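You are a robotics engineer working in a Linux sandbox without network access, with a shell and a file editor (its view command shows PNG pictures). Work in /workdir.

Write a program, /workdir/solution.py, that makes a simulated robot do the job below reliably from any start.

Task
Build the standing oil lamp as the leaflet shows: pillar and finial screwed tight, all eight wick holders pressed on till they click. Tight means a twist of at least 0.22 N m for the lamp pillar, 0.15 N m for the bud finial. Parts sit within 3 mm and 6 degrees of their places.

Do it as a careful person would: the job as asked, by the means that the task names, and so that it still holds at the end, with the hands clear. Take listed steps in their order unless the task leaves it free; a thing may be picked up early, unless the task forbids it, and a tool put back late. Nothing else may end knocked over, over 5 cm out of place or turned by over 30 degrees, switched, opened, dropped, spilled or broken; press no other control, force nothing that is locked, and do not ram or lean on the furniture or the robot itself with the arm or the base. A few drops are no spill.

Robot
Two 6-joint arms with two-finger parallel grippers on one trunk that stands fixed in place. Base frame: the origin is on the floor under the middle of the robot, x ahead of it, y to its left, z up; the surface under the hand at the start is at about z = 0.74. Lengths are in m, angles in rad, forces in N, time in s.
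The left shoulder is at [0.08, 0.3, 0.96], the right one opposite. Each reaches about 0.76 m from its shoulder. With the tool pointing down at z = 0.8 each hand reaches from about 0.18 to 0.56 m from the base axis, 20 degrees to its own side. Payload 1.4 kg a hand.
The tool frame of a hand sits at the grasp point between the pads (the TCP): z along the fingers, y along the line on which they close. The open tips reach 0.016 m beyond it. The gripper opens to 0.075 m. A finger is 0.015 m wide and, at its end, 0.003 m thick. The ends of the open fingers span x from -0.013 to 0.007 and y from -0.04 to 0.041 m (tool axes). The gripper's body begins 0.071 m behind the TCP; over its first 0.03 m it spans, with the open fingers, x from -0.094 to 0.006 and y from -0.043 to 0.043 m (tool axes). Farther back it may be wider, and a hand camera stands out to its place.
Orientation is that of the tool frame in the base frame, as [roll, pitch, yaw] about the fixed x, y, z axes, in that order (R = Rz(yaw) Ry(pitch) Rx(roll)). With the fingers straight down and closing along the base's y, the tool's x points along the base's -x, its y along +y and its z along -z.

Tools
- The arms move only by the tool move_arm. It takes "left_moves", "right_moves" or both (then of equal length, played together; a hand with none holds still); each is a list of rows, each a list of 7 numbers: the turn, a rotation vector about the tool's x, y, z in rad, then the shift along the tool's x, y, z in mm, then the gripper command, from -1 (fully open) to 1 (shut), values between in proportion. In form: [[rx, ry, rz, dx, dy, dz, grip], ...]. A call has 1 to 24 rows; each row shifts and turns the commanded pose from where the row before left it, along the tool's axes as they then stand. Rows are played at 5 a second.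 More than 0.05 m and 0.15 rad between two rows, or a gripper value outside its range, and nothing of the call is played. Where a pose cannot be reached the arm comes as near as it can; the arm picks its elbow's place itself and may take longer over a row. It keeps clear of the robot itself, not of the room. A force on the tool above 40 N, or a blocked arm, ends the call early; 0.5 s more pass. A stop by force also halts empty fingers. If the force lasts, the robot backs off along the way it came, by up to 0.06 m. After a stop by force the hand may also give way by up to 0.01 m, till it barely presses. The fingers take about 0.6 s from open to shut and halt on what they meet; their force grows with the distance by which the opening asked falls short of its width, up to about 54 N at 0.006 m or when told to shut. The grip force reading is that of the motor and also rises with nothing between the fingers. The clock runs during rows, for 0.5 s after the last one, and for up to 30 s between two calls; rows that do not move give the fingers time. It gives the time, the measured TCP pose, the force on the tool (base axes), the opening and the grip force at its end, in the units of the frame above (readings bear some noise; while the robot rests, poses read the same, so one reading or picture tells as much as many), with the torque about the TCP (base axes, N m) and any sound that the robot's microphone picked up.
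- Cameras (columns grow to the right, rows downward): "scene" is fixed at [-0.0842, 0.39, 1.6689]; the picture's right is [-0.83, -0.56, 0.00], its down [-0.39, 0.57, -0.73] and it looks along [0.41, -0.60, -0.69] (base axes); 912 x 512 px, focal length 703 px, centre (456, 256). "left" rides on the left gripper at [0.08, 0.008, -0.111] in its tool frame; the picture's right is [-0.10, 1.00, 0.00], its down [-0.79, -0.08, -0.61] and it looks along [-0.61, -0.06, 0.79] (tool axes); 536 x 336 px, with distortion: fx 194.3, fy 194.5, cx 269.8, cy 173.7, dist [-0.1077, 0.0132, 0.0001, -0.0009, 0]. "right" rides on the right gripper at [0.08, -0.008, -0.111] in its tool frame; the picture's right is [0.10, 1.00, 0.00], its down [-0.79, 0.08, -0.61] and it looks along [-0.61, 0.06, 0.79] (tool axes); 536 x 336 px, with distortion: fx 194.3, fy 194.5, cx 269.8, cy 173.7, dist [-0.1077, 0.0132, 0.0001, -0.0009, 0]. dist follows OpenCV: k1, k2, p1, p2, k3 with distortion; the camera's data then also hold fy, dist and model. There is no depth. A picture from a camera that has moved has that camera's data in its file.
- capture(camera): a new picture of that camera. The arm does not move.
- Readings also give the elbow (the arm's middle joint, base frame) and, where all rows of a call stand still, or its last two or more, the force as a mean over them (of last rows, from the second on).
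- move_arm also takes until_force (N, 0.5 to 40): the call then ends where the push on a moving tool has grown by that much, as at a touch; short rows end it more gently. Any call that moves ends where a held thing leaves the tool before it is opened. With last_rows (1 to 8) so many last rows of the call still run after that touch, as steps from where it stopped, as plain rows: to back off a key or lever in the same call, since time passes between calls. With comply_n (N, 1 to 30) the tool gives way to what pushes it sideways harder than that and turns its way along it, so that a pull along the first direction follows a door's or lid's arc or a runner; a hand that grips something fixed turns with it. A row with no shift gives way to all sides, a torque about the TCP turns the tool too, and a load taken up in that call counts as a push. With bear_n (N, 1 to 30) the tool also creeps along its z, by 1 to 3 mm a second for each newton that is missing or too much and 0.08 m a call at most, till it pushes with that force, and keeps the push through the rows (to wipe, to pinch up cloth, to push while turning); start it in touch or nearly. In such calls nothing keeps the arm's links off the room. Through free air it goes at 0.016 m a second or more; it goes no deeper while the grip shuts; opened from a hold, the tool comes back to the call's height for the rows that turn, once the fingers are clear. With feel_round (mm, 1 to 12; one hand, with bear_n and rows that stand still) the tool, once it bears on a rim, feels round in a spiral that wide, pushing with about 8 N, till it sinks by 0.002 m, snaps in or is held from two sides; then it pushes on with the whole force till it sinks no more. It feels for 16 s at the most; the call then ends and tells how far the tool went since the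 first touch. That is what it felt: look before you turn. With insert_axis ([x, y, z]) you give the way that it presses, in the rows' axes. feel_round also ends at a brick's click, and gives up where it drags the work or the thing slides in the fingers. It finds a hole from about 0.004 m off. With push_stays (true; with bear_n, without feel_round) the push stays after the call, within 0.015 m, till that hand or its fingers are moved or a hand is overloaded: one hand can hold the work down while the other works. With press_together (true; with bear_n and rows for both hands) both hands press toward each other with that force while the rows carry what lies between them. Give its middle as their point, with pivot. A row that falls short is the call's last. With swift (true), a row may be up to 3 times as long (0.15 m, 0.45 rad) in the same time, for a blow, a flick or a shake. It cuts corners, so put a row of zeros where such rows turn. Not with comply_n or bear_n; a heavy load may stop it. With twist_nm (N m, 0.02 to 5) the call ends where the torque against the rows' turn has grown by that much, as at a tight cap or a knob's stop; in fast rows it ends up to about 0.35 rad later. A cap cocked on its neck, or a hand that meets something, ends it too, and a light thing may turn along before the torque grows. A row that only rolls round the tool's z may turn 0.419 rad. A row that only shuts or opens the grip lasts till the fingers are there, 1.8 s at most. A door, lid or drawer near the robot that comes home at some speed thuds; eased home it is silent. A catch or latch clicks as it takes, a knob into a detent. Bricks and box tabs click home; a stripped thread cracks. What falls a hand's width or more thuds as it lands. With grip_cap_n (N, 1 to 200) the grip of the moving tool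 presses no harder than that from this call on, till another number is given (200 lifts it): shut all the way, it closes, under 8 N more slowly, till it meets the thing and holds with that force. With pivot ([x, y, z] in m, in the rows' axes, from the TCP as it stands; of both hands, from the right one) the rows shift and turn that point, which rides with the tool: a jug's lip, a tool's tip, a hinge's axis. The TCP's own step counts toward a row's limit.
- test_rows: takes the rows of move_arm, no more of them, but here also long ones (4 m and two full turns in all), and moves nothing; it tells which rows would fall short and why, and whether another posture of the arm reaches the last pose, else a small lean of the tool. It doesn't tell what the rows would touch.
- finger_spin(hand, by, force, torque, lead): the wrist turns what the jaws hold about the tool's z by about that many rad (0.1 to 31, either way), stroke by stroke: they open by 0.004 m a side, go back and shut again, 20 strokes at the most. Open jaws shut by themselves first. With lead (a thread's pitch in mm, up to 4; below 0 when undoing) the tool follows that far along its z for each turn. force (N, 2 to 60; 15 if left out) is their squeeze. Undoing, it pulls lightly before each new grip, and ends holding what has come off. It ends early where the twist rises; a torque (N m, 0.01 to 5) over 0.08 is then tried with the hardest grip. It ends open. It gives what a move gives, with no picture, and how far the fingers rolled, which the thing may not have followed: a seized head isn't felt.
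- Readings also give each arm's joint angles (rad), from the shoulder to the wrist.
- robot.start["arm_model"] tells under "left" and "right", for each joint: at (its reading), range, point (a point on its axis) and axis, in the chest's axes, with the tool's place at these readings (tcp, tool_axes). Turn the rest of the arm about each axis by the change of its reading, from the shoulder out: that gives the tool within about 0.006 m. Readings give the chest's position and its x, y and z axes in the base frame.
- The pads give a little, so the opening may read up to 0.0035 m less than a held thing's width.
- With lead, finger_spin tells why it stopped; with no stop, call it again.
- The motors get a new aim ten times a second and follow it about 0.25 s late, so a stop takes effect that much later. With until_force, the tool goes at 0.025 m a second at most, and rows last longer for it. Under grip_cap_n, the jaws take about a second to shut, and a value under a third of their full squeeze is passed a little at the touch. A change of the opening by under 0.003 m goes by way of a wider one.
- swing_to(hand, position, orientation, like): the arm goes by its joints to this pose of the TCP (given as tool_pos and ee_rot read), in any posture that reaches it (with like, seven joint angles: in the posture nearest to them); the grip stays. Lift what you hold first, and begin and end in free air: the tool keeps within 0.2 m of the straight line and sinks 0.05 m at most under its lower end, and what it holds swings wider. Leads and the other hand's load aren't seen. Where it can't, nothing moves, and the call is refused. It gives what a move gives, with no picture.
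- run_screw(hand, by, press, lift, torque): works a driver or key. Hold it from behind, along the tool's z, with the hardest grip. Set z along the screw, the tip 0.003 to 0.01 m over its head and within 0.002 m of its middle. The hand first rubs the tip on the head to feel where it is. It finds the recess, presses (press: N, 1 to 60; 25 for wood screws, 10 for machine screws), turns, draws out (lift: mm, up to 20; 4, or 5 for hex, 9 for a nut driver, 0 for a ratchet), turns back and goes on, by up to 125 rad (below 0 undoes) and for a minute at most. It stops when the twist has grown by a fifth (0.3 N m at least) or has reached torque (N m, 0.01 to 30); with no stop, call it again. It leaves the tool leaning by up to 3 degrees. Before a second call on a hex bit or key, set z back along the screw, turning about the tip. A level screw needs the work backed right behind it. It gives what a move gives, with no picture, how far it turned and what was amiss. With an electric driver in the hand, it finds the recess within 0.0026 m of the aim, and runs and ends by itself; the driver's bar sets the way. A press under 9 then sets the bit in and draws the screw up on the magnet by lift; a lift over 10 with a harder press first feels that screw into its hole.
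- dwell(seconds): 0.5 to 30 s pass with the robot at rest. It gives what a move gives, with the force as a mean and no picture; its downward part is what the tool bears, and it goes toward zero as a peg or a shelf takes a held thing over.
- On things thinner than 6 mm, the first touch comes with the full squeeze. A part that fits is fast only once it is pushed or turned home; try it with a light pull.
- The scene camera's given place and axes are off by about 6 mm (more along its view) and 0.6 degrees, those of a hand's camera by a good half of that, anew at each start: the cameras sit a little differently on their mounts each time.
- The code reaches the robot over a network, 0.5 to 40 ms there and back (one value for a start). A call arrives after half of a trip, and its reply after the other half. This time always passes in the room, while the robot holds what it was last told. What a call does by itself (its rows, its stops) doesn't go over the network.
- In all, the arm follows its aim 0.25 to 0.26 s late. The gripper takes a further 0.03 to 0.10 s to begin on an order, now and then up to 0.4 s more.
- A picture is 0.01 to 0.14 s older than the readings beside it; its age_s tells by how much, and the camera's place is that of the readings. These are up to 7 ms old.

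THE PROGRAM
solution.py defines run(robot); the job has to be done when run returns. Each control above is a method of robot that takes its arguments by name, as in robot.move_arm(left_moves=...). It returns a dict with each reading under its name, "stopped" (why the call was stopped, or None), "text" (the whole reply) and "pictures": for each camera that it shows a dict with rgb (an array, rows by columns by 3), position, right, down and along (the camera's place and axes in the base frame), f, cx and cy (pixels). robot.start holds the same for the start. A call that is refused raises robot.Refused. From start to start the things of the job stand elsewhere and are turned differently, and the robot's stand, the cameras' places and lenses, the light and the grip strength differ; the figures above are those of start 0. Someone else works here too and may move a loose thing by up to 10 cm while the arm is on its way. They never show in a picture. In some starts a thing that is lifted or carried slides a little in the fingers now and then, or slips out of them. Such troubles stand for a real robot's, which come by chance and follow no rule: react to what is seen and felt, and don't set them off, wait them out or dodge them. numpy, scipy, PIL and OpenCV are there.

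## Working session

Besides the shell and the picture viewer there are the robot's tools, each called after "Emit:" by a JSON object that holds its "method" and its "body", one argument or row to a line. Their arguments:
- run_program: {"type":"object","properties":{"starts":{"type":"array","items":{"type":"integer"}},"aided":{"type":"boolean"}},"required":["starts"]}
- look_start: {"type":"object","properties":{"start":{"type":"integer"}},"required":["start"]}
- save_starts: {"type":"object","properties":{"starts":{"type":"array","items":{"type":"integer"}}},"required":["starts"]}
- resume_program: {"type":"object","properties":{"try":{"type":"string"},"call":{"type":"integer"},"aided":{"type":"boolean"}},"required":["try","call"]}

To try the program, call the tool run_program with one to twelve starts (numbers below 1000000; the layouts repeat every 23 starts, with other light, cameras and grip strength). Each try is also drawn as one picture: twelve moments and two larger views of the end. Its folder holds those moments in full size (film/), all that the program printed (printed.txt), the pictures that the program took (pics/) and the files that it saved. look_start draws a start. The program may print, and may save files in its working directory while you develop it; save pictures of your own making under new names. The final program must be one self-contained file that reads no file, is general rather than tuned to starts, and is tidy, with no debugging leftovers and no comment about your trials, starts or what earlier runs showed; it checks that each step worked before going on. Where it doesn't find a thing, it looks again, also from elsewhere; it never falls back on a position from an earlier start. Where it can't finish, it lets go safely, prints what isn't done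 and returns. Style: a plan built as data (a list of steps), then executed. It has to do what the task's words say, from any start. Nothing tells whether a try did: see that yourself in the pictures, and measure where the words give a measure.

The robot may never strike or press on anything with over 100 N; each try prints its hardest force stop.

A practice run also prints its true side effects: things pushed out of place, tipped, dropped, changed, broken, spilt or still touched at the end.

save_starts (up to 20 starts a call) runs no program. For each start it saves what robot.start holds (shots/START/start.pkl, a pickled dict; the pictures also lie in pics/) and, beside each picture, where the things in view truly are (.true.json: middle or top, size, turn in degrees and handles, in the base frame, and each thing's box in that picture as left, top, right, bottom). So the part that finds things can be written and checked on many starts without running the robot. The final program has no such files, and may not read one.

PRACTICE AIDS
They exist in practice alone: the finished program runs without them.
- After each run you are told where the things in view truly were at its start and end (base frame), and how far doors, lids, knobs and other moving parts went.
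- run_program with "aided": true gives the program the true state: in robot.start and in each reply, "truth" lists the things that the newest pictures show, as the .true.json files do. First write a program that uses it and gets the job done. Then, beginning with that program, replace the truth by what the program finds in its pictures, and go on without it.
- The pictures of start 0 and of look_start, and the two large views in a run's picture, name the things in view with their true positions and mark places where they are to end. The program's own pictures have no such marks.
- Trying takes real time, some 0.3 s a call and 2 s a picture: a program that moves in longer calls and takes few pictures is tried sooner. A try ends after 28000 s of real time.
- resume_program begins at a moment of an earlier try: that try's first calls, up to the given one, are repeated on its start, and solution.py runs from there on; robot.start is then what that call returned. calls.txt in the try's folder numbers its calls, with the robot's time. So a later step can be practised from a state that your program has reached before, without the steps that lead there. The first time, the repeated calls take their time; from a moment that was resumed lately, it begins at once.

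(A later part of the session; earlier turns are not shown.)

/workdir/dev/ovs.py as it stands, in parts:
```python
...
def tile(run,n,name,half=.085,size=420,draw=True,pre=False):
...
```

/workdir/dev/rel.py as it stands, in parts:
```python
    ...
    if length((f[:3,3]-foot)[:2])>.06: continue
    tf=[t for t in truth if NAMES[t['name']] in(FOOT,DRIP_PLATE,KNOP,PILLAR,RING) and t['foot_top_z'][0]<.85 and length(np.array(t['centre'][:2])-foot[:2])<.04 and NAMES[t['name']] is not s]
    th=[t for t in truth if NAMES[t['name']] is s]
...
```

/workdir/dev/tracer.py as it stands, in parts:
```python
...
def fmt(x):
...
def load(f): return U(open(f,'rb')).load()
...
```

Emit:
{"method": "run_program", "body": {
  "starts": [1,2,4,7,9,13,15,19],
  "aided": true
}}

```text
start 1: the program ran to its end; ended at 758 s after 546 calls; force stops 0; side effects: none; picture: runs/018_start1/film.png
truly, at the start (base frame, m): oil lamp foot middle [0.574, -0.04, 0.797], turned -39.0 degrees; drip plate middle [0.71, -0.125, 0.752], turned 50.0 degrees; pot-shaped knop middle [0.354, -0.059, 0.755], turned -49.0 degrees; ribbed ring middle [0.433, -0.206, 0.749], turned -14.0 degrees; five-beaked oil dish middle [0.463, 0.097, 0.752], turned -37.0 degrees; lamp baluster middle [0.283, -0.003, 0.756], turned 0.0 degrees; three-beaked oil dish middle [0.773, -0.299, 0.751], turned -25.0 degrees; lamp pillar middle [0.681, -0.37, 0.804], turned -48.0 degrees; bud finial middle [0.61, -0.337, 0.764], turned -63.0 degrees; wick holder middle [0.359, 0.033, 0.755], turned 37.0 degrees; wick holder middle [0.66, -0.256, 0.755], turned -120.0 degrees; wick holder middle [0.578, -0.229, 0.755], turned -87.0 degrees; wick holder middle [0.443, -0.1, 0.767], turned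 79.0 degrees; wick holder middle [0.552, -0.201, 0.767], turned -130.0 degrees; wick holder middle [0.376, -0.12, 0.755], turned 126.0 degrees; wick holder middle [0.31, 0.128, 0.755], turned 78.0 degrees
truly, at the end (base frame, m): oil lamp foot middle [0.574, -0.04, 0.797], turned -39.0 degrees; drip plate middle [0.574, -0.04, 0.784], turned 43.0 degrees; pot-shaped knop middle [0.574, -0.039, 0.811], turned -122.0 degrees; ribbed ring middle [0.574, -0.04, 0.835], turned -3.0 degrees; five-beaked oil dish middle [0.463, 0.097, 0.752], turned -37.0 degrees; lamp baluster middle [0.283, -0.003, 0.756], turned 0.0 degrees; three-beaked oil dish middle [0.773, -0.299, 0.751], turned -25.0 degrees; lamp pillar middle [0.6, 0.058, 0.771], turned 9.0 degrees; bud finial middle [0.61, -0.337, 0.764], turned -63.0 degrees; wick holder middle [0.359, 0.033, 0.755], turned 37.0 degrees; wick holder middle [0.66, -0.256, 0.755], turned -120.0 degrees; wick holder middle [0.578, -0.229, 0.755], turned -87.0 degrees; wick holder middle [0.443, -0.1, 0.767], turned 79.0 degrees; wick holder middle [0.552, -0.201, 0.767], turned -130.0 degrees; wick holder middle [0.376, -0.12, 0.755], turned 126.0 degrees; wick holder middle [0.31, 0.128, 0.755], turned 78.0 degrees
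1 slide the drip plate on TROUBLE something stands where nothing stood call 55
5 screw the pillar tight TROUBLE the fingers did not close on the pillar call 385
5 screw the pillar tight TROUBLE the fingers did not close on the pillar call 465
5 screw the pillar tight TROUBLE the fingers did not close on the pillar call 546

start 2: the program ran to its end; ended at 1468 s after 1090 calls; force stops 0; side effects: none; picture: runs/018_start2/film.png
truly, at the start (base frame, m): oil lamp foot middle [0.437, -0.334, 0.797], turned 81.0 degrees; drip plate middle [0.468, -0.545, 0.752], turned 90.0 degrees; pot-shaped knop middle [0.308, -0.221, 0.755], turned -90.0 degrees; ribbed ring middle [0.452, -0.011, 0.749], turned 76.0 degrees; five-beaked oil dish middle [0.431, -0.152, 0.752], turned -78.0 degrees; lamp baluster middle [0.275, -0.057, 0.756], turned 156.0 degrees; three-beaked oil dish middle [0.423, -0.72, 0.751], turned 73.0 degrees; lamp pillar middle [0.272, -0.534, 0.804], turned -5.0 degrees; bud finial middle [0.298, -0.713, 0.764], turned 40.0 degrees; wick holder middle [0.227, -0.152, 0.755], turned 77.0 degrees; wick holder middle [0.216, -0.39, 0.755], turned 96.0 degrees; wick holder middle [0.328, -0.463, 0.747], turned 178.0 degrees; wick holder middle [0.257, -0.182, 0.755], turned -151.0 degrees; wick holder middle [0.295, -0.157, 0.755], turned 63.0 degrees; wick holder middle [0.382, -0.535, 0.755], turned -140.0 degrees; wick holder middle [0.23, -0.378, 0.747], turned 75.0 degrees
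truly, at the end (base frame, m): oil lamp foot middle [0.437, -0.334, 0.797], turned 81.0 degrees; drip plate middle [0.438, -0.334, 0.784], turned 42.0 degrees; pot-shaped knop middle [0.404, -0.333, 0.794], turned 9.0 degrees; ribbed ring middle [0.437, -0.335, 0.805], turned 53.0 degrees; five-beaked oil dish middle [0.432, -0.339, 0.896], turned -48.0 degrees; lamp baluster middle [0.437, -0.335, 0.924], turned 23.0 degrees; three-beaked oil dish middle [0.444, -0.337, 0.951], turned 72.0 degrees; lamp pillar middle [0.437, -0.334, 0.908], turned 116.0 degrees; bud finial middle [0.298, -0.713, 0.764], turned 40.0 degrees; wick holder middle [0.455, -0.375, 0.904], turned -69.0 degrees; wick holder middle [0.433, -0.308, 0.961], turned 130.0 degrees; wick holder middle [0.446, -0.29, 0.904], turned 172.0 degrees; wick holder middle [0.404, -0.364, 0.904], turned 2.0 degrees; wick holder middle [0.463, -0.343, 0.96], turned -153.0 degrees; wick holder middle [0.23, -0.378, 0.747], turned 75.0 degrees; wick holder middle [0.399, -0.312, 0.904], turned 103.0 degrees
16 press holder 3 on the three-beaked dish TROUBLE the wick holder cannot be grasped call 1003
16 press holder 3 on the three-beaked dish TROUBLE the wick holder cannot be grasped call 1048
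16 press holder 3 on the three-beaked dish TROUBLE the wick holder cannot be grasped call 1090

start 4: the program ran to its end; ended at 664 s after 481 calls; force stops 0; side effects: none; picture: runs/018_start4/film.png
truly, at the start (base frame, m): oil lamp foot middle [0.49, -0.312, 0.797], turned -125.0 degrees; drip plate middle [0.502, -0.507, 0.752], turned -91.0 degrees; pot-shaped knop middle [0.288, -0.2, 0.755], turned -179.0 degrees; ribbed ring middle [0.34, -0.043, 0.749], turned 95.0 degrees; five-beaked oil dish middle [0.473, -0.115, 0.752], turned 167.0 degrees; lamp baluster middle [0.341, -0.138, 0.756], turned 176.0 degrees; three-beaked oil dish middle [0.51, -0.68, 0.751], turned -13.0 degrees; lamp pillar middle [0.417, -0.441, 0.804], turned -2.0 degrees; bud finial middle [0.413, -0.533, 0.764], turned -166.0 degrees; wick holder middle [0.267, -0.313, 0.755], turned -47.0 degrees; wick holder middle [0.306, -0.456, 0.755], turned -161.0 degrees; wick holder middle [0.291, -0.414, 0.755], turned -19.0 degrees; wick holder middle [0.261, -0.357, 0.755], turned -124.0 degrees; wick holder middle [0.303, -0.489, 0.755], turned -144.0 degrees; wick holder middle [0.304, -0.633, 0.755], turned -107.0 degrees; wick holder middle [0.316, -0.602, 0.755], turned 72.0 degrees
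truly, at the end (base frame, m): oil lamp foot middle [0.49, -0.312, 0.797], turned -125.0 degrees; drip plate middle [0.491, -0.312, 0.784], turned -138.0 degrees; pot-shaped knop middle [0.49, -0.313, 0.811], turned 121.0 degrees; ribbed ring middle [0.491, -0.312, 0.835], turned 20.0 degrees; five-beaked oil dish middle [0.473, -0.112, 0.752], turned 168.0 degrees; lamp baluster middle [0.341, -0.138, 0.756], turned 176.0 degrees; three-beaked oil dish middle [0.51, -0.68, 0.751], turned -13.0 degrees; lamp pillar middle [0.482, -0.162, 0.758], turned -11.0 degrees; bud finial middle [0.413, -0.533, 0.764], turned -166.0 degrees; wick holder middle [0.267, -0.313, 0.755], turned -47.0 degrees; wick holder middle [0.306, -0.456, 0.755], turned -161.0 degrees; wick holder middle [0.291, -0.414, 0.755], turned -19.0 degrees; wick holder middle [0.261, -0.357, 0.755], turned -124.0 degrees; wick holder middle [0.303, -0.489, 0.755], turned -144.0 degrees; wick holder middle [0.304, -0.633, 0.755], turned -107.0 degrees; wick holder middle [0.316, -0.602, 0.755], turned 72.0 degrees
5 screw the pillar tight TROUBLE the fingers did not close on the pillar call 319
5 screw the pillar tight TROUBLE the fingers did not close on the pillar call 398
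5 screw the pillar tight TROUBLE the fingers did not close on the pillar call 481

start 7: the program ran to its end; ended at 345 s after 200 calls; force stops 0; side effects: none; picture: runs/018_start7/film.png
truly, at the start (base frame, m): oil lamp foot middle [0.52, 0.166, 0.797], turned -45.0 degrees; drip plate middle [0.62, 0.073, 0.752], turned 130.0 degrees; pot-shaped knop middle [0.191, 0.19, 0.755], turned 71.0 degrees; ribbed ring middle [0.288, 0.317, 0.749], turned -55.0 degrees; five-beaked oil dish middle [0.406, 0.279, 0.752], turned -47.0 degrees; lamp baluster middle [0.29, 0.212, 0.756], turned 148.0 degrees; three-beaked oil dish middle [0.689, -0.136, 0.751], turned -63.0 degrees; lamp pillar middle [0.786, 0.05, 0.804], turned 16.0 degrees; bud finial middle [0.533, -0.017, 0.764], turned -80.0 degrees; wick holder middle [0.34, 0.131, 0.755], turned 13.0 degrees; wick holder middle [0.496, 0.064, 0.755], turned -68.0 degrees; wick holder middle [0.341, 0.066, 0.755], turned -49.0 degrees; wick holder middle [0.476, -0.1, 0.755], turned -26.0 degrees; wick holder middle [0.574, -0.049, 0.755], turned -27.0 degrees; wick holder middle [0.325, 0.383, 0.755], turned 137.0 degrees; wick holder middle [0.345, 0.198, 0.755], turned 142.0 degrees
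truly, at the end (base frame, m): oil lamp foot middle [0.52, 0.166, 0.797], turned -45.0 degrees; drip plate middle [0.663, 0.005, 0.752], turned 130.0 degrees; pot-shaped knop middle [0.191, 0.19, 0.755], turned 71.0 degrees; ribbed ring middle [0.288, 0.317, 0.749], turned -55.0 degrees; five-beaked oil dish middle [0.406, 0.279, 0.752], turned -47.0 degrees; lamp baluster middle [0.29, 0.212, 0.756], turned 148.0 degrees; three-beaked oil dish middle [0.689, -0.136, 0.751], turned -63.0 degrees; lamp pillar middle [0.786, 0.05, 0.804], turned 16.0 degrees; bud finial middle [0.533, -0.017, 0.764], turned -80.0 degrees; wick holder middle [0.34, 0.131, 0.755], turned 13.0 degrees; wick holder middle [0.341, 0.066, 0.755], turned -49.0 degrees; wick holder middle [0.476, -0.1, 0.755], turned -26.0 degrees; wick holder middle [0.574, -0.049, 0.755], turned -27.0 degrees; wick holder middle [0.345, 0.198, 0.755], turned 142.0 degrees; wick holder middle [0.256, 0.116, 0.755], turned 13.0 degrees; wick holder board middle [0.419, 0.066, 0.748], turned -45.0 degrees
1 slide the drip plate on TROUBLE the drip plate is not where it was call 62
1 slide the drip plate on TROUBLE the fingers met something call 128
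1 slide the drip plate on TROUBLE the fingers met something call 200

start 9: the program ran to its end; ended at 2146 s after 1752 calls; force stops 0; side effects: ol wick1 is still touched; picture: runs/018_start9/film.png
truly, at the start (base frame, m): oil lamp foot middle [0.567, 0.052, 0.797], turned -50.0 degrees; drip plate middle [0.675, -0.039, 0.752], turned -45.0 degrees; pot-shaped knop middle [0.279, 0.328, 0.755], turned -158.0 degrees; ribbed ring middle [0.366, 0.284, 0.749], turned -78.0 degrees; five-beaked oil dish middle [0.435, 0.175, 0.752], turned -44.0 degrees; lamp baluster middle [0.234, 0.129, 0.756], turned 126.0 degrees; three-beaked oil dish middle [0.76, -0.235, 0.751], turned -94.0 degrees; lamp pillar middle [0.582, -0.098, 0.804], turned -30.0 degrees; bud finial middle [0.621, -0.155, 0.764], turned -148.0 degrees; wick holder middle [0.419, 0.057, 0.767], turned 37.0 degrees; wick holder middle [0.283, 0.154, 0.755], turned 162.0 degrees; wick holder middle [0.747, -0.08, 0.755], turned -69.0 degrees; wick holder middle [0.389, -0.057, 0.755], turned 49.0 degrees; wick holder middle [0.317, 0.083, 0.755], turned 64.0 degrees; wick holder middle [0.404, -0.116, 0.755], turned -153.0 degrees; wick holder middle [0.327, 0.035, 0.755], turned 145.0 degrees
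truly, at the end (base frame, m): oil lamp foot middle [0.567, 0.052, 0.797], turned -50.0 degrees; drip plate middle [0.568, 0.053, 0.784], turned -21.0 degrees; pot-shaped knop middle [0.567, 0.052, 0.811], turned 95.0 degrees; ribbed ring middle [0.567, 0.052, 0.835], turned -42.0 degrees; five-beaked oil dish middle [0.568, 0.045, 0.896], turned 2.0 degrees; lamp baluster middle [0.234, 0.129, 0.756], turned 126.0 degrees; three-beaked oil dish middle [0.76, -0.235, 0.751], turned -94.0 degrees; lamp pillar middle [0.567, 0.052, 0.908], turned -19.0 degrees; bud finial middle [0.621, -0.155, 0.764], turned -148.0 degrees; wick holder middle [0.419, 0.057, 0.767], turned 37.0 degrees; wick holder middle [0.609, 0.038, 0.932], turned 113.0 degrees; wick holder middle [0.747, -0.08, 0.755], turned -69.0 degrees; wick holder middle [0.389, -0.057, 0.755], turned 49.0 degrees; wick holder middle [0.587, -0.236, 0.755], turned -20.0 degrees; wick holder middle [0.404, -0.116, 0.755], turned -153.0 degrees; wick holder middle [0.327, 0.035, 0.755], turned 145.0 degrees
1 slide the drip plate on TROUBLE the fingers met something call 75
6 slide the five-beaked dish on TROUBLE things are not where they were call 541
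7 press holder 1 on the five-beaked dish TROUBLE the wick holder does not go on call 994
7 press holder 1 on the five-beaked dish TROUBLE the wick holder does not go on call 1353
7 press holder 1 on the five-beaked dish TROUBLE the wick holder does not go on call 1752

start 13: the program ran to its end; ended at 1990 s after 1747 calls; force stops 0; side effects: ol wick1 is still touched; picture: runs/018_start13/film.png
truly, at the start (base frame, m): oil lamp foot middle [0.557, 0.076, 0.797], turned -49.0 degrees; drip plate middle [0.652, -0.037, 0.752], turned -36.0 degrees; pot-shaped knop middle [0.321, 0.129, 0.755], turned 139.0 degrees; ribbed ring middle [0.242, 0.241, 0.749], turned 149.0 degrees; five-beaked oil dish middle [0.43, 0.186, 0.752], turned -46.0 degrees; lamp baluster middle [0.328, 0.298, 0.756], turned -79.0 degrees; three-beaked oil dish middle [0.71, -0.225, 0.751], turned -48.0 degrees; lamp pillar middle [0.575, -0.125, 0.804], turned 168.0 degrees; bud finial middle [0.657, -0.309, 0.764], turned 137.0 degrees; wick holder middle [0.436, -0.145, 0.755], turned 13.0 degrees; wick holder middle [0.273, 0.069, 0.755], turned 155.0 degrees; wick holder middle [0.76, -0.146, 0.755], turned 168.0 degrees; wick holder middle [0.273, 0.147, 0.755], turned -55.0 degrees; wick holder middle [0.528, -0.226, 0.755], turned -13.0 degrees; wick holder middle [0.433, 0.033, 0.755], turned 4.0 degrees; wick holder middle [0.354, -0.062, 0.755], turned -111.0 degrees
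truly, at the end (base frame, m): oil lamp foot middle [0.557, 0.077, 0.797], turned -49.0 degrees; drip plate middle [0.557, 0.076, 0.784], turned -11.0 degrees; pot-shaped knop middle [0.557, 0.077, 0.811], turned 151.0 degrees; ribbed ring middle [0.557, 0.076, 0.835], turned -150.0 degrees; five-beaked oil dish middle [0.558, 0.069, 0.896], turned 7.0 degrees; lamp baluster middle [0.328, 0.298, 0.756], turned -79.0 degrees; three-beaked oil dish middle [0.71, -0.225, 0.751], turned -48.0 degrees; lamp pillar middle [0.557, 0.077, 0.908], turned -177.0 degrees; bud finial middle [0.657, -0.309, 0.764], turned 137.0 degrees; wick holder middle [0.436, -0.145, 0.755], turned 13.0 degrees; wick holder middle [0.601, 0.067, 0.916], turned 80.0 degrees; wick holder middle [0.76, -0.146, 0.755], turned 168.0 degrees; wick holder middle [0.579, 0.115, 0.904], turned -33.0 degrees; wick holder middle [0.528, -0.226, 0.755], turned -13.0 degrees; wick holder middle [0.433, 0.033, 0.755], turned 4.0 degrees; wick holder middle [0.354, -0.062, 0.755], turned -111.0 degrees
8 press holder 2 on the five-beaked dish TROUBLE the wick holder does not go on call 1058
8 press holder 2 on the five-beaked dish TROUBLE the wick holder does not go on call 1394
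8 press holder 2 on the five-beaked dish TROUBLE the wick holder does not go on call 1747

start 15: the program ran to its end; ended at 2003 s after 1490 calls; force stops 0; side effects: none; picture: runs/018_start15/film.png
truly, at the start (base frame, m): oil lamp foot middle [0.494, -0.295, 0.797], turned -90.0 degrees; drip plate middle [0.507, -0.449, 0.752], turned -79.0 degrees; pot-shaped knop middle [0.352, -0.088, 0.755], turned -14.0 degrees; ribbed ring middle [0.454, 0.046, 0.749], turned 52.0 degrees; five-beaked oil dish middle [0.489, -0.124, 0.752], turned -96.0 degrees; lamp baluster middle [0.33, -0.17, 0.756], turned 146.0 degrees; three-beaked oil dish middle [0.396, -0.677, 0.751], turned -2.0 degrees; lamp pillar middle [0.468, -0.577, 0.804], turned 119.0 degrees; bud finial middle [0.266, -0.294, 0.764], turned -31.0 degrees; wick holder middle [0.329, -0.409, 0.747], turned -8.0 degrees; wick holder middle [0.308, -0.494, 0.755], turned 40.0 degrees; wick holder middle [0.41, -0.5, 0.755], turned -128.0 degrees; wick holder middle [0.3, -0.433, 0.755], turned 163.0 degrees; wick holder middle [0.257, -0.342, 0.755], turned 163.0 degrees; wick holder middle [0.396, -0.257, 0.755], turned -46.0 degrees; wick holder middle [0.547, -0.562, 0.755], turned -71.0 degrees
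truly, at the end (base frame, m): oil lamp foot middle [0.493, -0.295, 0.797], turned -90.0 degrees; drip plate middle [0.494, -0.296, 0.784], turned -127.0 degrees; pot-shaped knop middle [0.493, -0.296, 0.811], turned -75.0 degrees; ribbed ring middle [0.493, -0.296, 0.835], turned -19.0 degrees; five-beaked oil dish middle [0.487, -0.298, 0.896], turned -67.0 degrees; lamp baluster middle [0.493, -0.295, 0.924], turned 51.0 degrees; three-beaked oil dish middle [0.488, -0.3, 0.951], turned -44.0 degrees; lamp pillar middle [0.493, -0.295, 0.908], turned 132.0 degrees; bud finial middle [0.493, -0.295, 0.986], turned 63.0 degrees; wick holder middle [0.474, -0.314, 0.96], turned -134.0 degrees; wick holder middle [0.464, -0.261, 0.904], turned -33.0 degrees; wick holder middle [0.519, -0.301, 0.959], turned -130.0 degrees; wick holder middle [0.516, -0.257, 0.904], turned -162.0 degrees; wick holder middle [0.536, -0.306, 0.905], turned -114.0 degrees; wick holder middle [0.451, -0.312, 0.904], turned -10.0 degrees; wick holder middle [0.485, -0.269, 0.96], turned -107.0 degrees
done 1490 calls 2895 s

start 19: the program ran to its end; ended at 463 s after 303 calls; force stops 0; side effects: none; picture: runs/018_start19/film.png
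truly, at the start (base frame, m): oil lamp foot middle [0.46, 0.057, 0.797], turned -45.0 degrees; drip plate middle [0.566, -0.053, 0.752], turned -41.0 degrees; pot-shaped knop middle [0.28, 0.08, 0.755], turned -45.0 degrees; ribbed ring middle [0.205, 0.194, 0.749], turned 37.0 degrees; five-beaked oil dish middle [0.335, 0.228, 0.752], turned -40.0 degrees; lamp baluster middle [0.175, 0.113, 0.756], turned -141.0 degrees; three-beaked oil dish middle [0.722, -0.125, 0.751], turned 35.0 degrees; lamp pillar middle [0.495, -0.131, 0.804], turned -152.0 degrees; bud finial middle [0.65, -0.256, 0.764], turned -78.0 degrees; wick holder middle [0.458, -0.242, 0.755], turned -77.0 degrees; wick holder middle [0.247, 0.112, 0.755], turned -37.0 degrees; wick holder middle [0.323, -0.003, 0.767], turned -83.0 degrees; wick holder middle [0.367, -0.076, 0.767], turned -16.0 degrees; wick holder middle [0.284, -0.042, 0.755], turned 101.0 degrees; wick holder middle [0.503, 0.163, 0.755], turned 36.0 degrees; wick holder middle [0.555, -0.194, 0.755], turned 81.0 degrees
truly, at the end (base frame, m): oil lamp foot middle [0.46, 0.057, 0.797], turned -45.0 degrees; drip plate middle [0.46, 0.057, 0.784], turned -5.0 degrees; pot-shaped knop middle [0.461, 0.056, 0.811], turned -22.0 degrees; ribbed ring middle [0.205, 0.194, 0.749], turned 37.0 degrees; five-beaked oil dish middle [0.335, 0.228, 0.752], turned -40.0 degrees; lamp baluster middle [0.175, 0.113, 0.756], turned -141.0 degrees; three-beaked oil dish middle [0.722, -0.125, 0.751], turned 35.0 degrees; lamp pillar middle [0.495, -0.131, 0.804], turned -152.0 degrees; bud finial middle [0.65, -0.256, 0.764], turned -78.0 degrees; wick holder middle [0.458, -0.242, 0.755], turned -77.0 degrees; wick holder middle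 [0.247, 0.112, 0.755], turned -37.0 degrees; wick holder middle [0.323, -0.003, 0.767], turned -83.0 degrees; wick holder middle [0.367, -0.076, 0.767], turned -16.0 degrees; wick holder middle [0.284, -0.042, 0.755], turned 101.0 degrees; wick holder middle [0.503, 0.163, 0.755], turned 36.0 degrees; wick holder middle [0.555, -0.194, 0.755], turned 81.0 degrees
3 slide the ribbed ring on TROUBLE the ribbed ring is not where it was call 187
3 slide the ribbed ring on TROUBLE the ribbed ring is not where it was call 246
3 slide the ribbed ring on TROUBLE the ribbed ring is not where it was call 303
```

```bash
cd /workdir; sed -i 's/,.bearing %.0f.%(heading(ray)\/DEG)//' dev/rel.py; f(){ sed -n "/===== $2 /,/===== $3 /p" runs/018_start$1/log.txt | grep -E "lower|/check|shut|start_thread|pick\(" | cut -c1-140 | sed -e 's/lower(T\[[^]]*\]/lower(/'; }; f 1 4 5; echo; f 4 4 5; echo; f 2 2 3; OMP_NUM_THREADS=1 python dev/rel.py 018_start1 018_start4 018_start2 | grep -v wick
```

```text
 311  681  pick(Move(R pillar@[ 679.8 -349.7  739.9]/-0 c0.6 tilt45))
 325  693   lower(/t45 0.01) -> 0.001073 miss [ 0.2  0.2  0.  -1.2  0.2 -1.1] F[-0.3, -0.1, 0.7] 
 326  695   shut() -> None gap 5.1
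 351  731 lower(/t43 0.007 0.004 0.003 0.002) -> -0.0008605 miss [-0.3  0.  -0.2  0.5 -0.9  0.9] F[-0.7, -1.0, 8.5] 
 351  731 start_thread(R T[559.2 -30.4 928.5]/t43 [ 0.6 -0.   0.8])
 356  744 /check_seat -> None [0.1051 -0.001986]

 224  544  pick(Move(R pillar@[ 399.4 -450.8  740. ]/0 c0.2 tilt20))
 239  559   lower(/t20 0.01) -> -0.0004605 miss [-0.  -0.1 -0.1  0.1  0.7  0.5] F[0.1, 0.2, 0.9] 
 240  560   shut() -> None gap 4.9
 260  597 lower(/t20 0.007 0.004 0.003 0.002) -> 0.01106 miss [  1.8   3.5  -0.5 -13.1  -0.5 -11.1] F[0.5, -2.9, 18.9
 266  608 lower(/t20 0.1 0.004 0.003 0.002) -> 0.01084 miss [  1.    3.6  -0.9 -15.7  -1.1 -10.8] F[1.7, -3.7, 17.0] 
 282  625 lower(/t20 0.007 0.004 0.003 0.002) -> -0.002429 miss [ 0.2  0.1  0.   0.1 -0.2  2.4] F[0.5, -0.3, -0.5] 
 282  625 start_thread(R T[ 474.4 -326.1  924.7]/t20 [ 0.5 -0.3  0.8])
 287  635 /check_seat -> None [0.08756 -0.0007414]

 116  407  pick(Move(R knop@[ 296.8 -223.9  739.9]/-0 c0.8 tilt10))
 132  421   lower(/t10 0.01) -> 0.0003873 miss [-0.1  0.3  0.1 -0.2 -0.  -0.4] F[-0.1, -0.3, 1.8] 
 133  423   shut() -> None gap 41.5
 153  454 lower(/t7 0.013 0.004 0.003 0.002) -> 0.004546 miss [-0.3 -0.  -0.3  0.9  0.7 -4.5] F[0.6, -0.2, 12.0] 
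 159  461 lower(/t7 0.1 0.004 0.003 0.002) -> 0.003256 miss [-0.9 -0.7 -0.   3.3 -2.  -3.3] F[-2.2, 0.3, 10.5] 
 160  462 lower(/t7 0.1 0.004 0.004 0.006) -> 0.04948 miss [ -1.   -1.1  -0.2   5.4  -3.  -49.5] F[-1.7, 0.8, 10.5] 
 163  466 /check_seat -> None [0.1717 0.0005089]
018 136 drip  err [-2.2  0.5 -1. ] out -2.0 across 1.1 ray 74 tilt true 0 mine 0.3
018 157 drip  err [ 2.8  0.6 -2.1] out 2.8 across -0.2 ray 74 tilt true 10 mine 0.3
018 212 knop err [ 1.3  1.2 -1.9] out 1.7 across 0.5 ray 57 tilt true 3 mine 1.6
018 271 ribbe err [-1.3 -0.3 -0.7] out -0.8 across 1.1 ray 64 tilt true 1 mine 3.7
018 289 ribbe err [-1.4 -0.  -0.7] out -0.6 across 1.2 ray 69 tilt true 3 mine 0.7
018 337 pilla err [ 1.4  0.7 -2.7] out 1.4 across -0.7 ray 53 tilt true 2 mine 0.3
018 81 drip  err [ 3.3 -0.6 -1.6] out 3.3 across -0.6 ray 41 tilt true 2 mine 0.7
018 140 knop err [ 3.3  1.  -5.2] out 3.3 across 0.9 ray 39 tilt true 0 mine 1.2
018 196 ribbe err [ 1.4 -0.4 -4.7] out 1.5 across 0.2 ray 33 tilt true 1 mine 1.4
018 251 pilla err [ 7.6  4.7 22.5] out 7.4 across 5.1 ray 37 tilt true 7 mine 2.4
018 268 pilla err [21.7 -0.9 18.7] out 21.6 across -2.9 ray 35 tilt true 27 mine 3.5
018 80 drip  err [ 2.1 -0.6 -1.3] out 2.1 across -0.8 ray 43 tilt true 2 mine 0.5
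018 140 knop err [ 2.7 -0.  -4.3] out 2.7 across 0.3 ray 38 tilt true 3 mine 0.7
018 192 ribbe err [-11.5   0.8  -1.3] out -5.1 across -10.3 ray 32 tilt true 0 mine 0.2
018 245 pilla err [-8.9 -0.1 -1.4] out -8.7 across -1.5 ray 38 tilt true 1 mine 0.6
018 771 balus err [-4.7 -0.  -2.9] out -4.6 across -0.6 ray 45 tilt true 1 mine 0.7
```

```bash
cd /workdir; awk '($1>=128 && $1<=141)' runs/018_start4/log.txt | grep -E "fit|look" | cut -c1-140;  awk '($1>=240 && $1<=269)' runs/018_start4/log.txt | grep -E "fit p" | cut -c1-140; awk '($1>=326 && $1<=340)' runs/018_start1/log.txt | grep -E "fit p" | cut -c1-140; cat > /tmp/t.py <<'E'
import sys; sys.path.insert(0,'/workdir/dev')
from ovs import *
ims=[tile('018_start4',135,'knop',.05),tile('018_start4',140,'knop',.05),tile('018_start4',242,'pillar',.09),tile('018_start4',251,'pillar',.1),tile('018_start1',337,'pillar',.1),tile('018_start1',356,'pillar',.12)]
cv2.imwrite('/workdir/view/t.png',np.vstack([np.hstack(ims[:3]),np.hstack(ims[3:])]))
E
OMP_NUM_THREADS=1 python /tmp/t.py
```

```text
 136  421   look(R) -> v136 m26 slack[ 0.1  0.2  0.1  0.2 -1.   0.2]
 136  421   fit knop@[ 278.7 -207.1  767.3]/0 1 [v136] share 0.50 d [-0.  -0.1 -0.1] r [-0.  0.  0.]
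 136  421   fit knop@[ 278.6 -206.7  766.6]/0 1 [v136] share 0.57 d [-0.3 -0.  -0.9] r [ 1.1 -0.6 -0. ]
 140  429  look(R) -> v140 m137 slack[-1.7 -0.4  0.4  1.7 -1.2 -0.9]
 140  429  fit knop@[ 474.  -326.4  869.1]/-59 1 [v140] share 0.33 d [-0.1  0.  -0.1] r [-0.  0.  0.]
 140  429  fit knop@[ 475.7 -325.6  865.8]/-60 1 [v140] share 0.76 d [ 1.2  0.8 -3.4] r [ 0.  -1.6 -0. ]
 140  429  fit foot@[ 477.6 -326.7  740. ]/0 2 [v140] share 0.76 d [-0.2 -0.3 -0. ] r [ 0.  0. -0.]
 140  429 look_at_lamp(R) -> v140 off [-0.  0.  0.]
 242  563   fit pillar@[ 397.1 -452.2  765.5]/0 1 [v242] share 0.16 d [0. 0. 0.] r [-0. -0. -0.]
 242  563   fit pillar@[ 398.8 -453.4  766.5]/0 1 [v242] share 0.23 d [ 0.9 -0.6  1. ] r [-0.5 -0.7  0. ]
 251  580  fit pillar@[ 477.8 -332.2  872.6]/36 1 [v251] share 0.21 d [ 0.1 -0.1  0.1] r [ 0.  -0.1  0. ]
 251  580  fit pillar@[ 478.6 -332.   873.3]/36 1 [v251] share 0.29 d [0.4 0.  0.8] r [ 0.  -0.5  0. ]
 268  610  fit pillar@[ 468.9 -308.2  858.8]/37 1 [v268] share 0.23 d [ 0.  -0.   0.1] r [ 0. -0. -0.]
 268  610  fit pillar@[ 469.7 -308.   859.2]/37 1 [v268] share 0.23 d [0.1 0.  0.5] r [ 0.1 -0.7 -0. ]
 328  698   fit pillar@[ 674.8 -348.1  757.9]/0 1 [v328] share 0.17 d [-0.2 -0.2 -0. ] r [-0.1  0.1  0. ]
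 328  698   fit pillar@[ 676.4 -351.1  754.4]/0 1 [v328] share 0.85 d [ 0.1 -1.7 -3.5] r [-1.4 -1.1  0. ]
 337  713  fit pillar@[561.9 -27.4 865.3]/84 1 [v337] share 0.81 d [ 0.2 -0.  -0.1] r [ 0.1 -0.1 -0. ]
 337  713  fit pillar@[562.6 -26.5 864.5]/84 1 [v337] share 0.85 d [ 1.4  1.1 -0.9] r [-0.1  0.4  0. ]Traceback (most recent call last):
  File "/tmp/t.py", line 3, in <module>
    ims=[tile('018_start4',135,'knop',.05),tile('018_start4',140,'knop',.05),tile('018_start4',242,'pillar',.09),tile('018_start4',251,'pillar',.1),tile('018_start1',337,'pillar',.1),tile('018_start1',356,'pillar',.12)]
         ~~~~^^^^^^^^^^^^^^^^^^^^^^^^^^^^^
  File "/workdir/dev/ovs.py", line 5, in tile
    v,before,after,truth=load(f'/workdir/runs/{run}/ov/{n}.pkl'); v.rgb=np.float32(v.rgb)
                         ~~~~^^^^^^^^^^^^^^^^^^^^^^^^^^^^^^^^^^^
  File "/workdir/dev/tracer.py", line 60, in load
    def load(f): return U(open(f,'rb')).load()
                          ~~~~^^^^^^^^
FileNotFoundError: [Errno 2] No such file or directory: '/workdir/runs/018_start4/ov/135.pkl'
```

View /workdir/view/t.png

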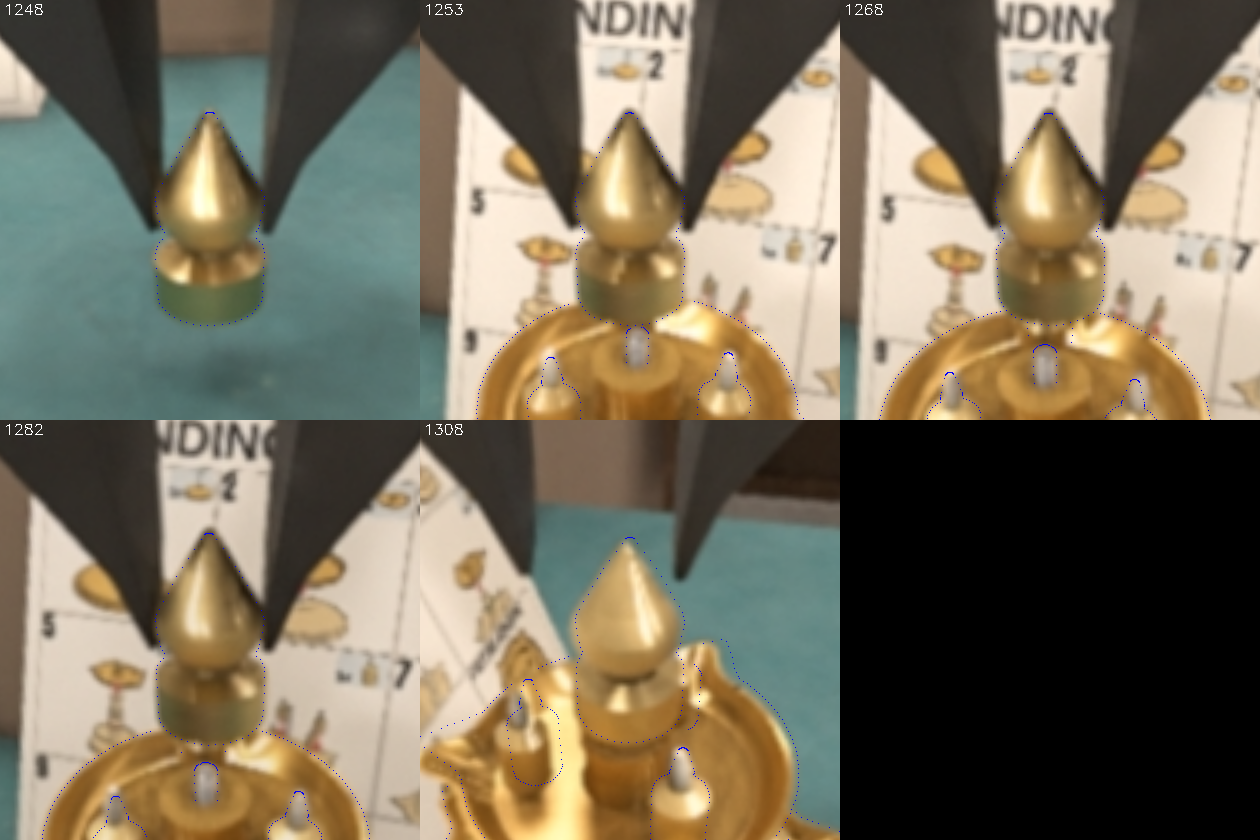

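```bash
cd /workdir; sed -i "s/135,'knop'/136,'knop'/" /tmp/t.py; OMP_NUM_THREADS=1 python /tmp/t.py && python - <<'E'
import sys; sys.path.insert(0,'/workdir/dev')
from tracer import *
for run,ns,name in(('018_start4',(136,140),'knop'),('018_start4',(242,251),'pillar'),('018_start1',(328,337,356),'pillar')):
  for n in ns:
    v,b,a,t=load(f'runs/{run}/ov/{n}.pkl'); print(run,n,[(x['centre'],x['tilt'],x['foot_top_z']) for x in t if name in x['name']],fmt(v.tool),v.gap)
E
awk '($1>=238 && $1<=250)' runs/018_start4/moves.txt | cut -c1-100
```

```text
018_start4 136 [([0.286, -0.201, 0.782], 0, [0.767, 0.797])] T[ 278.3 -207.9  789.8]/t10 0.0414
018_start4 140 [([0.485, -0.312, 0.886], 0, [0.871, 0.901])] T[ 473.5 -326.5  891.7]/t10 0.0414
018_start4 242 [([0.412, -0.44, 0.805], 1, [0.741, 0.869])] T[ 395.4 -450.8  841.5]/t19 0.0049
018_start4 251 [([0.482, -0.321, 0.914], 7, [0.849, 0.98])] T[ 474.6 -329.   948.3]/t20 0.0052
018_start1 328 [([0.676, -0.369, 0.821], 2, [0.756, 0.886])] T[ 672.9 -345.4  833.7]/t44 0.0051
018_start1 337 [([0.571, -0.041, 0.932], 2, [0.867, 0.997])] T[557.6 -30.6 944.8]/t43 0.0051
018_start1 356 [([0.6, 0.058, 0.771], 117, [0.727, 0.816])] T[533.3   4.4 978.2]/t46 0.0132
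238 r 2 [ 412.2 -445.   823.6] F [-1.8, 0.2, 1.4] T [0.02, 0.03, 0.03] g16.5  
239 r 2 [ 411.9 -445.8  823.6] F [0.1, 0.2, 0.9] T [0.0, 0.02, 0.03] g16.5  
240 r 3 [ 412.1 -445.7  823.5] F [-2.7, 1.1, 1.6] T [-0.04, 0.06, -0.05] g4.9  
241 r 4 [ 410.4 -445.6  849.1] F [0.8, 0.1, 0.5] T [-0.01, -0.04, -0.05] g4.9  
243 r 2 [ 407.1 -444.5  859.9] F [1.1, -0.4, -3.4] T [-0.03, -0.04, -0.01] g4.9  
244 r 8 [ 483.2 -320.8  954.5] F [-4.2, -2.9, -4.4] T [-0.21, -0.07, -0.04] g4.9  
245 r 2 [ 482.4 -320.4  957.2] F [3.2, -1.2, -1.1] T [-0.21, 0.02, -0.04] g4.9  
246 r 2 [ 482.  -319.   958.9] F [0.5, -2.9, -2.1] T [-0.3, 0.09, -0.03] g4.9  
247 r 2 [ 481.9 -319.4  958.8] F [1.6, -3.1, 1.2] T [-0.37, 0.18, -0.08] g4.9  
248 r 2 [ 482.  -318.2  958.9] F [2.0, -4.0, -0.7] T [-0.44, 0.24, -0.05] g5.2  
249 r 2 [ 483.6 -315.8  959.2] F [1.6, -5.3, 0.7] T [-0.5, 0.23, 0.02] g5.2  
250 r 2 [ 486.3 -314.5  956.4] F [-1.4, -5.1, 2.5] T [-0.48, 0.26, -0.03] g5.2  
```

View /workdir/view/t.png

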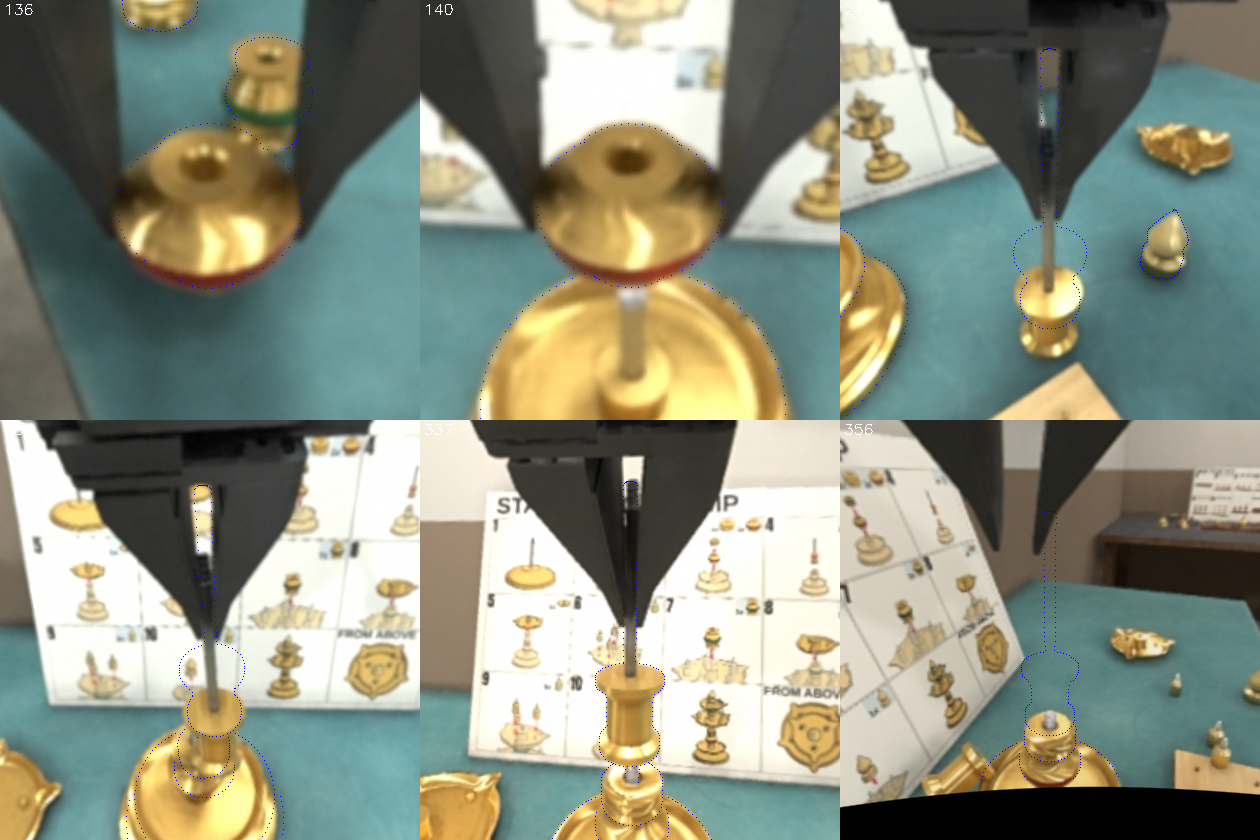

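```bash
cd /workdir; sed -i 's/tf=\[t for t in truth if/tf=[t for t in truth if t["name"] in NAMES and/; s/th=\[t for t in truth if NAMES\[t\[.name.\]\] is s\]/th=[t for t in truth if NAMES.get(t["name"]) is s]/' dev/rel.py; OMP_NUM_THREADS=1 python dev/rel.py 018_start9 018_start13 | grep wick | awk 'NR<=4 || (NR>=25 && NR<=31)'; sed -n "/===== 8 /,/TROUBLE/p" runs/018_start13/log.txt | grep -E "lower|pick\(" | cut -c1-130 | sed -e 's/lower(T\[[^]]*\]/lower(/' | head -8; grep -B3 "TROUBLE" runs/018_start7/log.txt | grep -E "lower|fit|pick" | cut -c1-150;  grep -B2 "TROUBLE" runs/018_start19/log.txt | grep -E "fit|look" | cut -c1-150 | head -2; grep -B2 "TROUBLE the fing" runs/018_start9/log.txt | head -2 | cut -c1-150
```

```text
018 745 wick  err [ 2.   5.6 -3. ] out 6.0 across 0.7 ray 77 tilt true 0 mine 0.8
018 763 wick  err [ 2.2  4.8 -4. ] out 5.3 across 0.3 ray 79 tilt true 2 mine 2.0
018 784 wick  err [ 1.7  4.6 -3.4] out 4.9 across 0.6 ray 79 tilt true 2 mine 2.1
018 833 wick  err [ 2.6  4.5 -3. ] out 5.2 across -0.3 ray 78 tilt true 1 mine 0.6
018 627 wick  err [ 1.7  3.5 -1.7] out 3.8 across 0.7 ray 75 tilt true 1 mine 0.2
018 641 wick  err [ 1.7  2.8 -1.6] out 3.3 across 0.4 ray 76 tilt true 2 mine 1.2
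018 661 wick  err [ 2.6  3.3 -2.6] out 4.2 across -0.1 ray 75 tilt true 1 mine 0.4
018 700 wick  err [ 2.4  2.9 -2.4] out 3.8 across -0.1 ray 76 tilt true 2 mine 1.2
018 739 wick  err [ 2.2  3.1 -1.7] out 3.8 across 0.1 ray 75 tilt true 1 mine 0.1
018 792 wick  err [ 1.8  5.4 -1.9] out 5.7 across -0.5 ray 75 tilt true 0 mine 0.6
018 810 wick  err [ 1.5  5.9 -2.1] out 6.1 across -0.2 ray 76 tilt true 2 mine 0.6
 768 1482  pick(Move(R wick h@[264.2  67.7 740.2]/-0 c3.2 tilt45))
 785 1496   lower(/t45 0.01) -> -0.001019 miss [-0.1  0.4 -0.2 -0.1  0.3  1. ] F[1.3, 0.2, 1.6] 
 802 1531 lower(/t46 0.007 0.004 0.003 0.002) -> 0.005023 miss [-0.   0.  -0.2 -0.8 -1.2 -5. ] F[3.7, 1.3, 2.8
 808 1541 lower(/t46 0.1 0.004 0.003 0.002) -> 0.009048 miss [-0.6  0.4 -0.4 -2.8 -4.4 -9. ] F[-3.4, -2.2, -0.
 823 1577 lower(/t46 0.007 0.004 0.003 0.002) -> 0.002883 miss [-0.9  1.  -0.3 -2.4 -2.1 -2.9] F[-5.2, -2.1, -
 829 1592 lower(/t46 0.1 0.004 0.003 0.002) -> 0.003161 miss [-0.9  1.5 -0.5 -4.5 -3.  -3.2] F[4.0, 1.1, 4.3] 
 844 1630 lower(/t46 0.007 0.004 0.003 0.002) -> 0.001663 miss [-0.6  0.5 -0.3 -1.5 -2.9 -1.7] F[-2.4, -0.9, 0
 851 1643 lower(/t46 0.01 0.012 0.008 0.002) -> -0.001167 miss [-0.8  0.7 -0.5 -2.2 -4.1  1.2] F[-2.1, -2.3, 4
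  62  311   fit drip p@[617.3  92.5 739.6]/0 1 [v62] share 0.06 d [0.6 0.2 0. ] r [-0. -0. -0.]
 121  438   fit drip p@[663.6  24.2 739.3]/0 1 [v121] share 0.58 d [ 1.9 -0.8 -0.3] r [0. 0. 0.]
 128  444   lower(T[657.2  24.2 761.1]/t45 0.01) -> 0.01332 miss [  0.2   0.6  -0.2  -3.5   1.7 -13.3] F[-5.0, 3.0, 0.4] 
 191  570   fit drip p@[665.   24.5 739.3]/-0 1 [v191] share 0.76 d [ 3.5 -0.6 -0.3] r [-0.  0. -0.]
 200  579   lower(T[658.6  24.5 761.1]/t45 0.01) -> 0.01349 miss [  0.4   0.6  -0.1  -2.7   1.2 -13.5] F[-4.7, 3.4, 1.4] 
 187  466   look(L) -> v187 m56 slack[-0.4  0.   0.5  0.9  1.   0.2]
 187  466   fit ribbed@[218.4 185.3 740. ]/0 1 [v187] share 0.13 d [1.  0.1 0. ] r [-0. -0.  0.]
  72  320   settle(T[662.6 -45.4 785.1]/t45 0.0015) -> None miss [ 0.2 -0.2 -0.3  2.5  1.2  4. ]
  75  322   lower(T[662.6 -45.4 761.1]/t45 0.01) -> 0.01717 miss [ -0.4   0.9  -0.3  -4.1  -2.5 -17.2] F[-6.5, -3.6, 1.4] 
```

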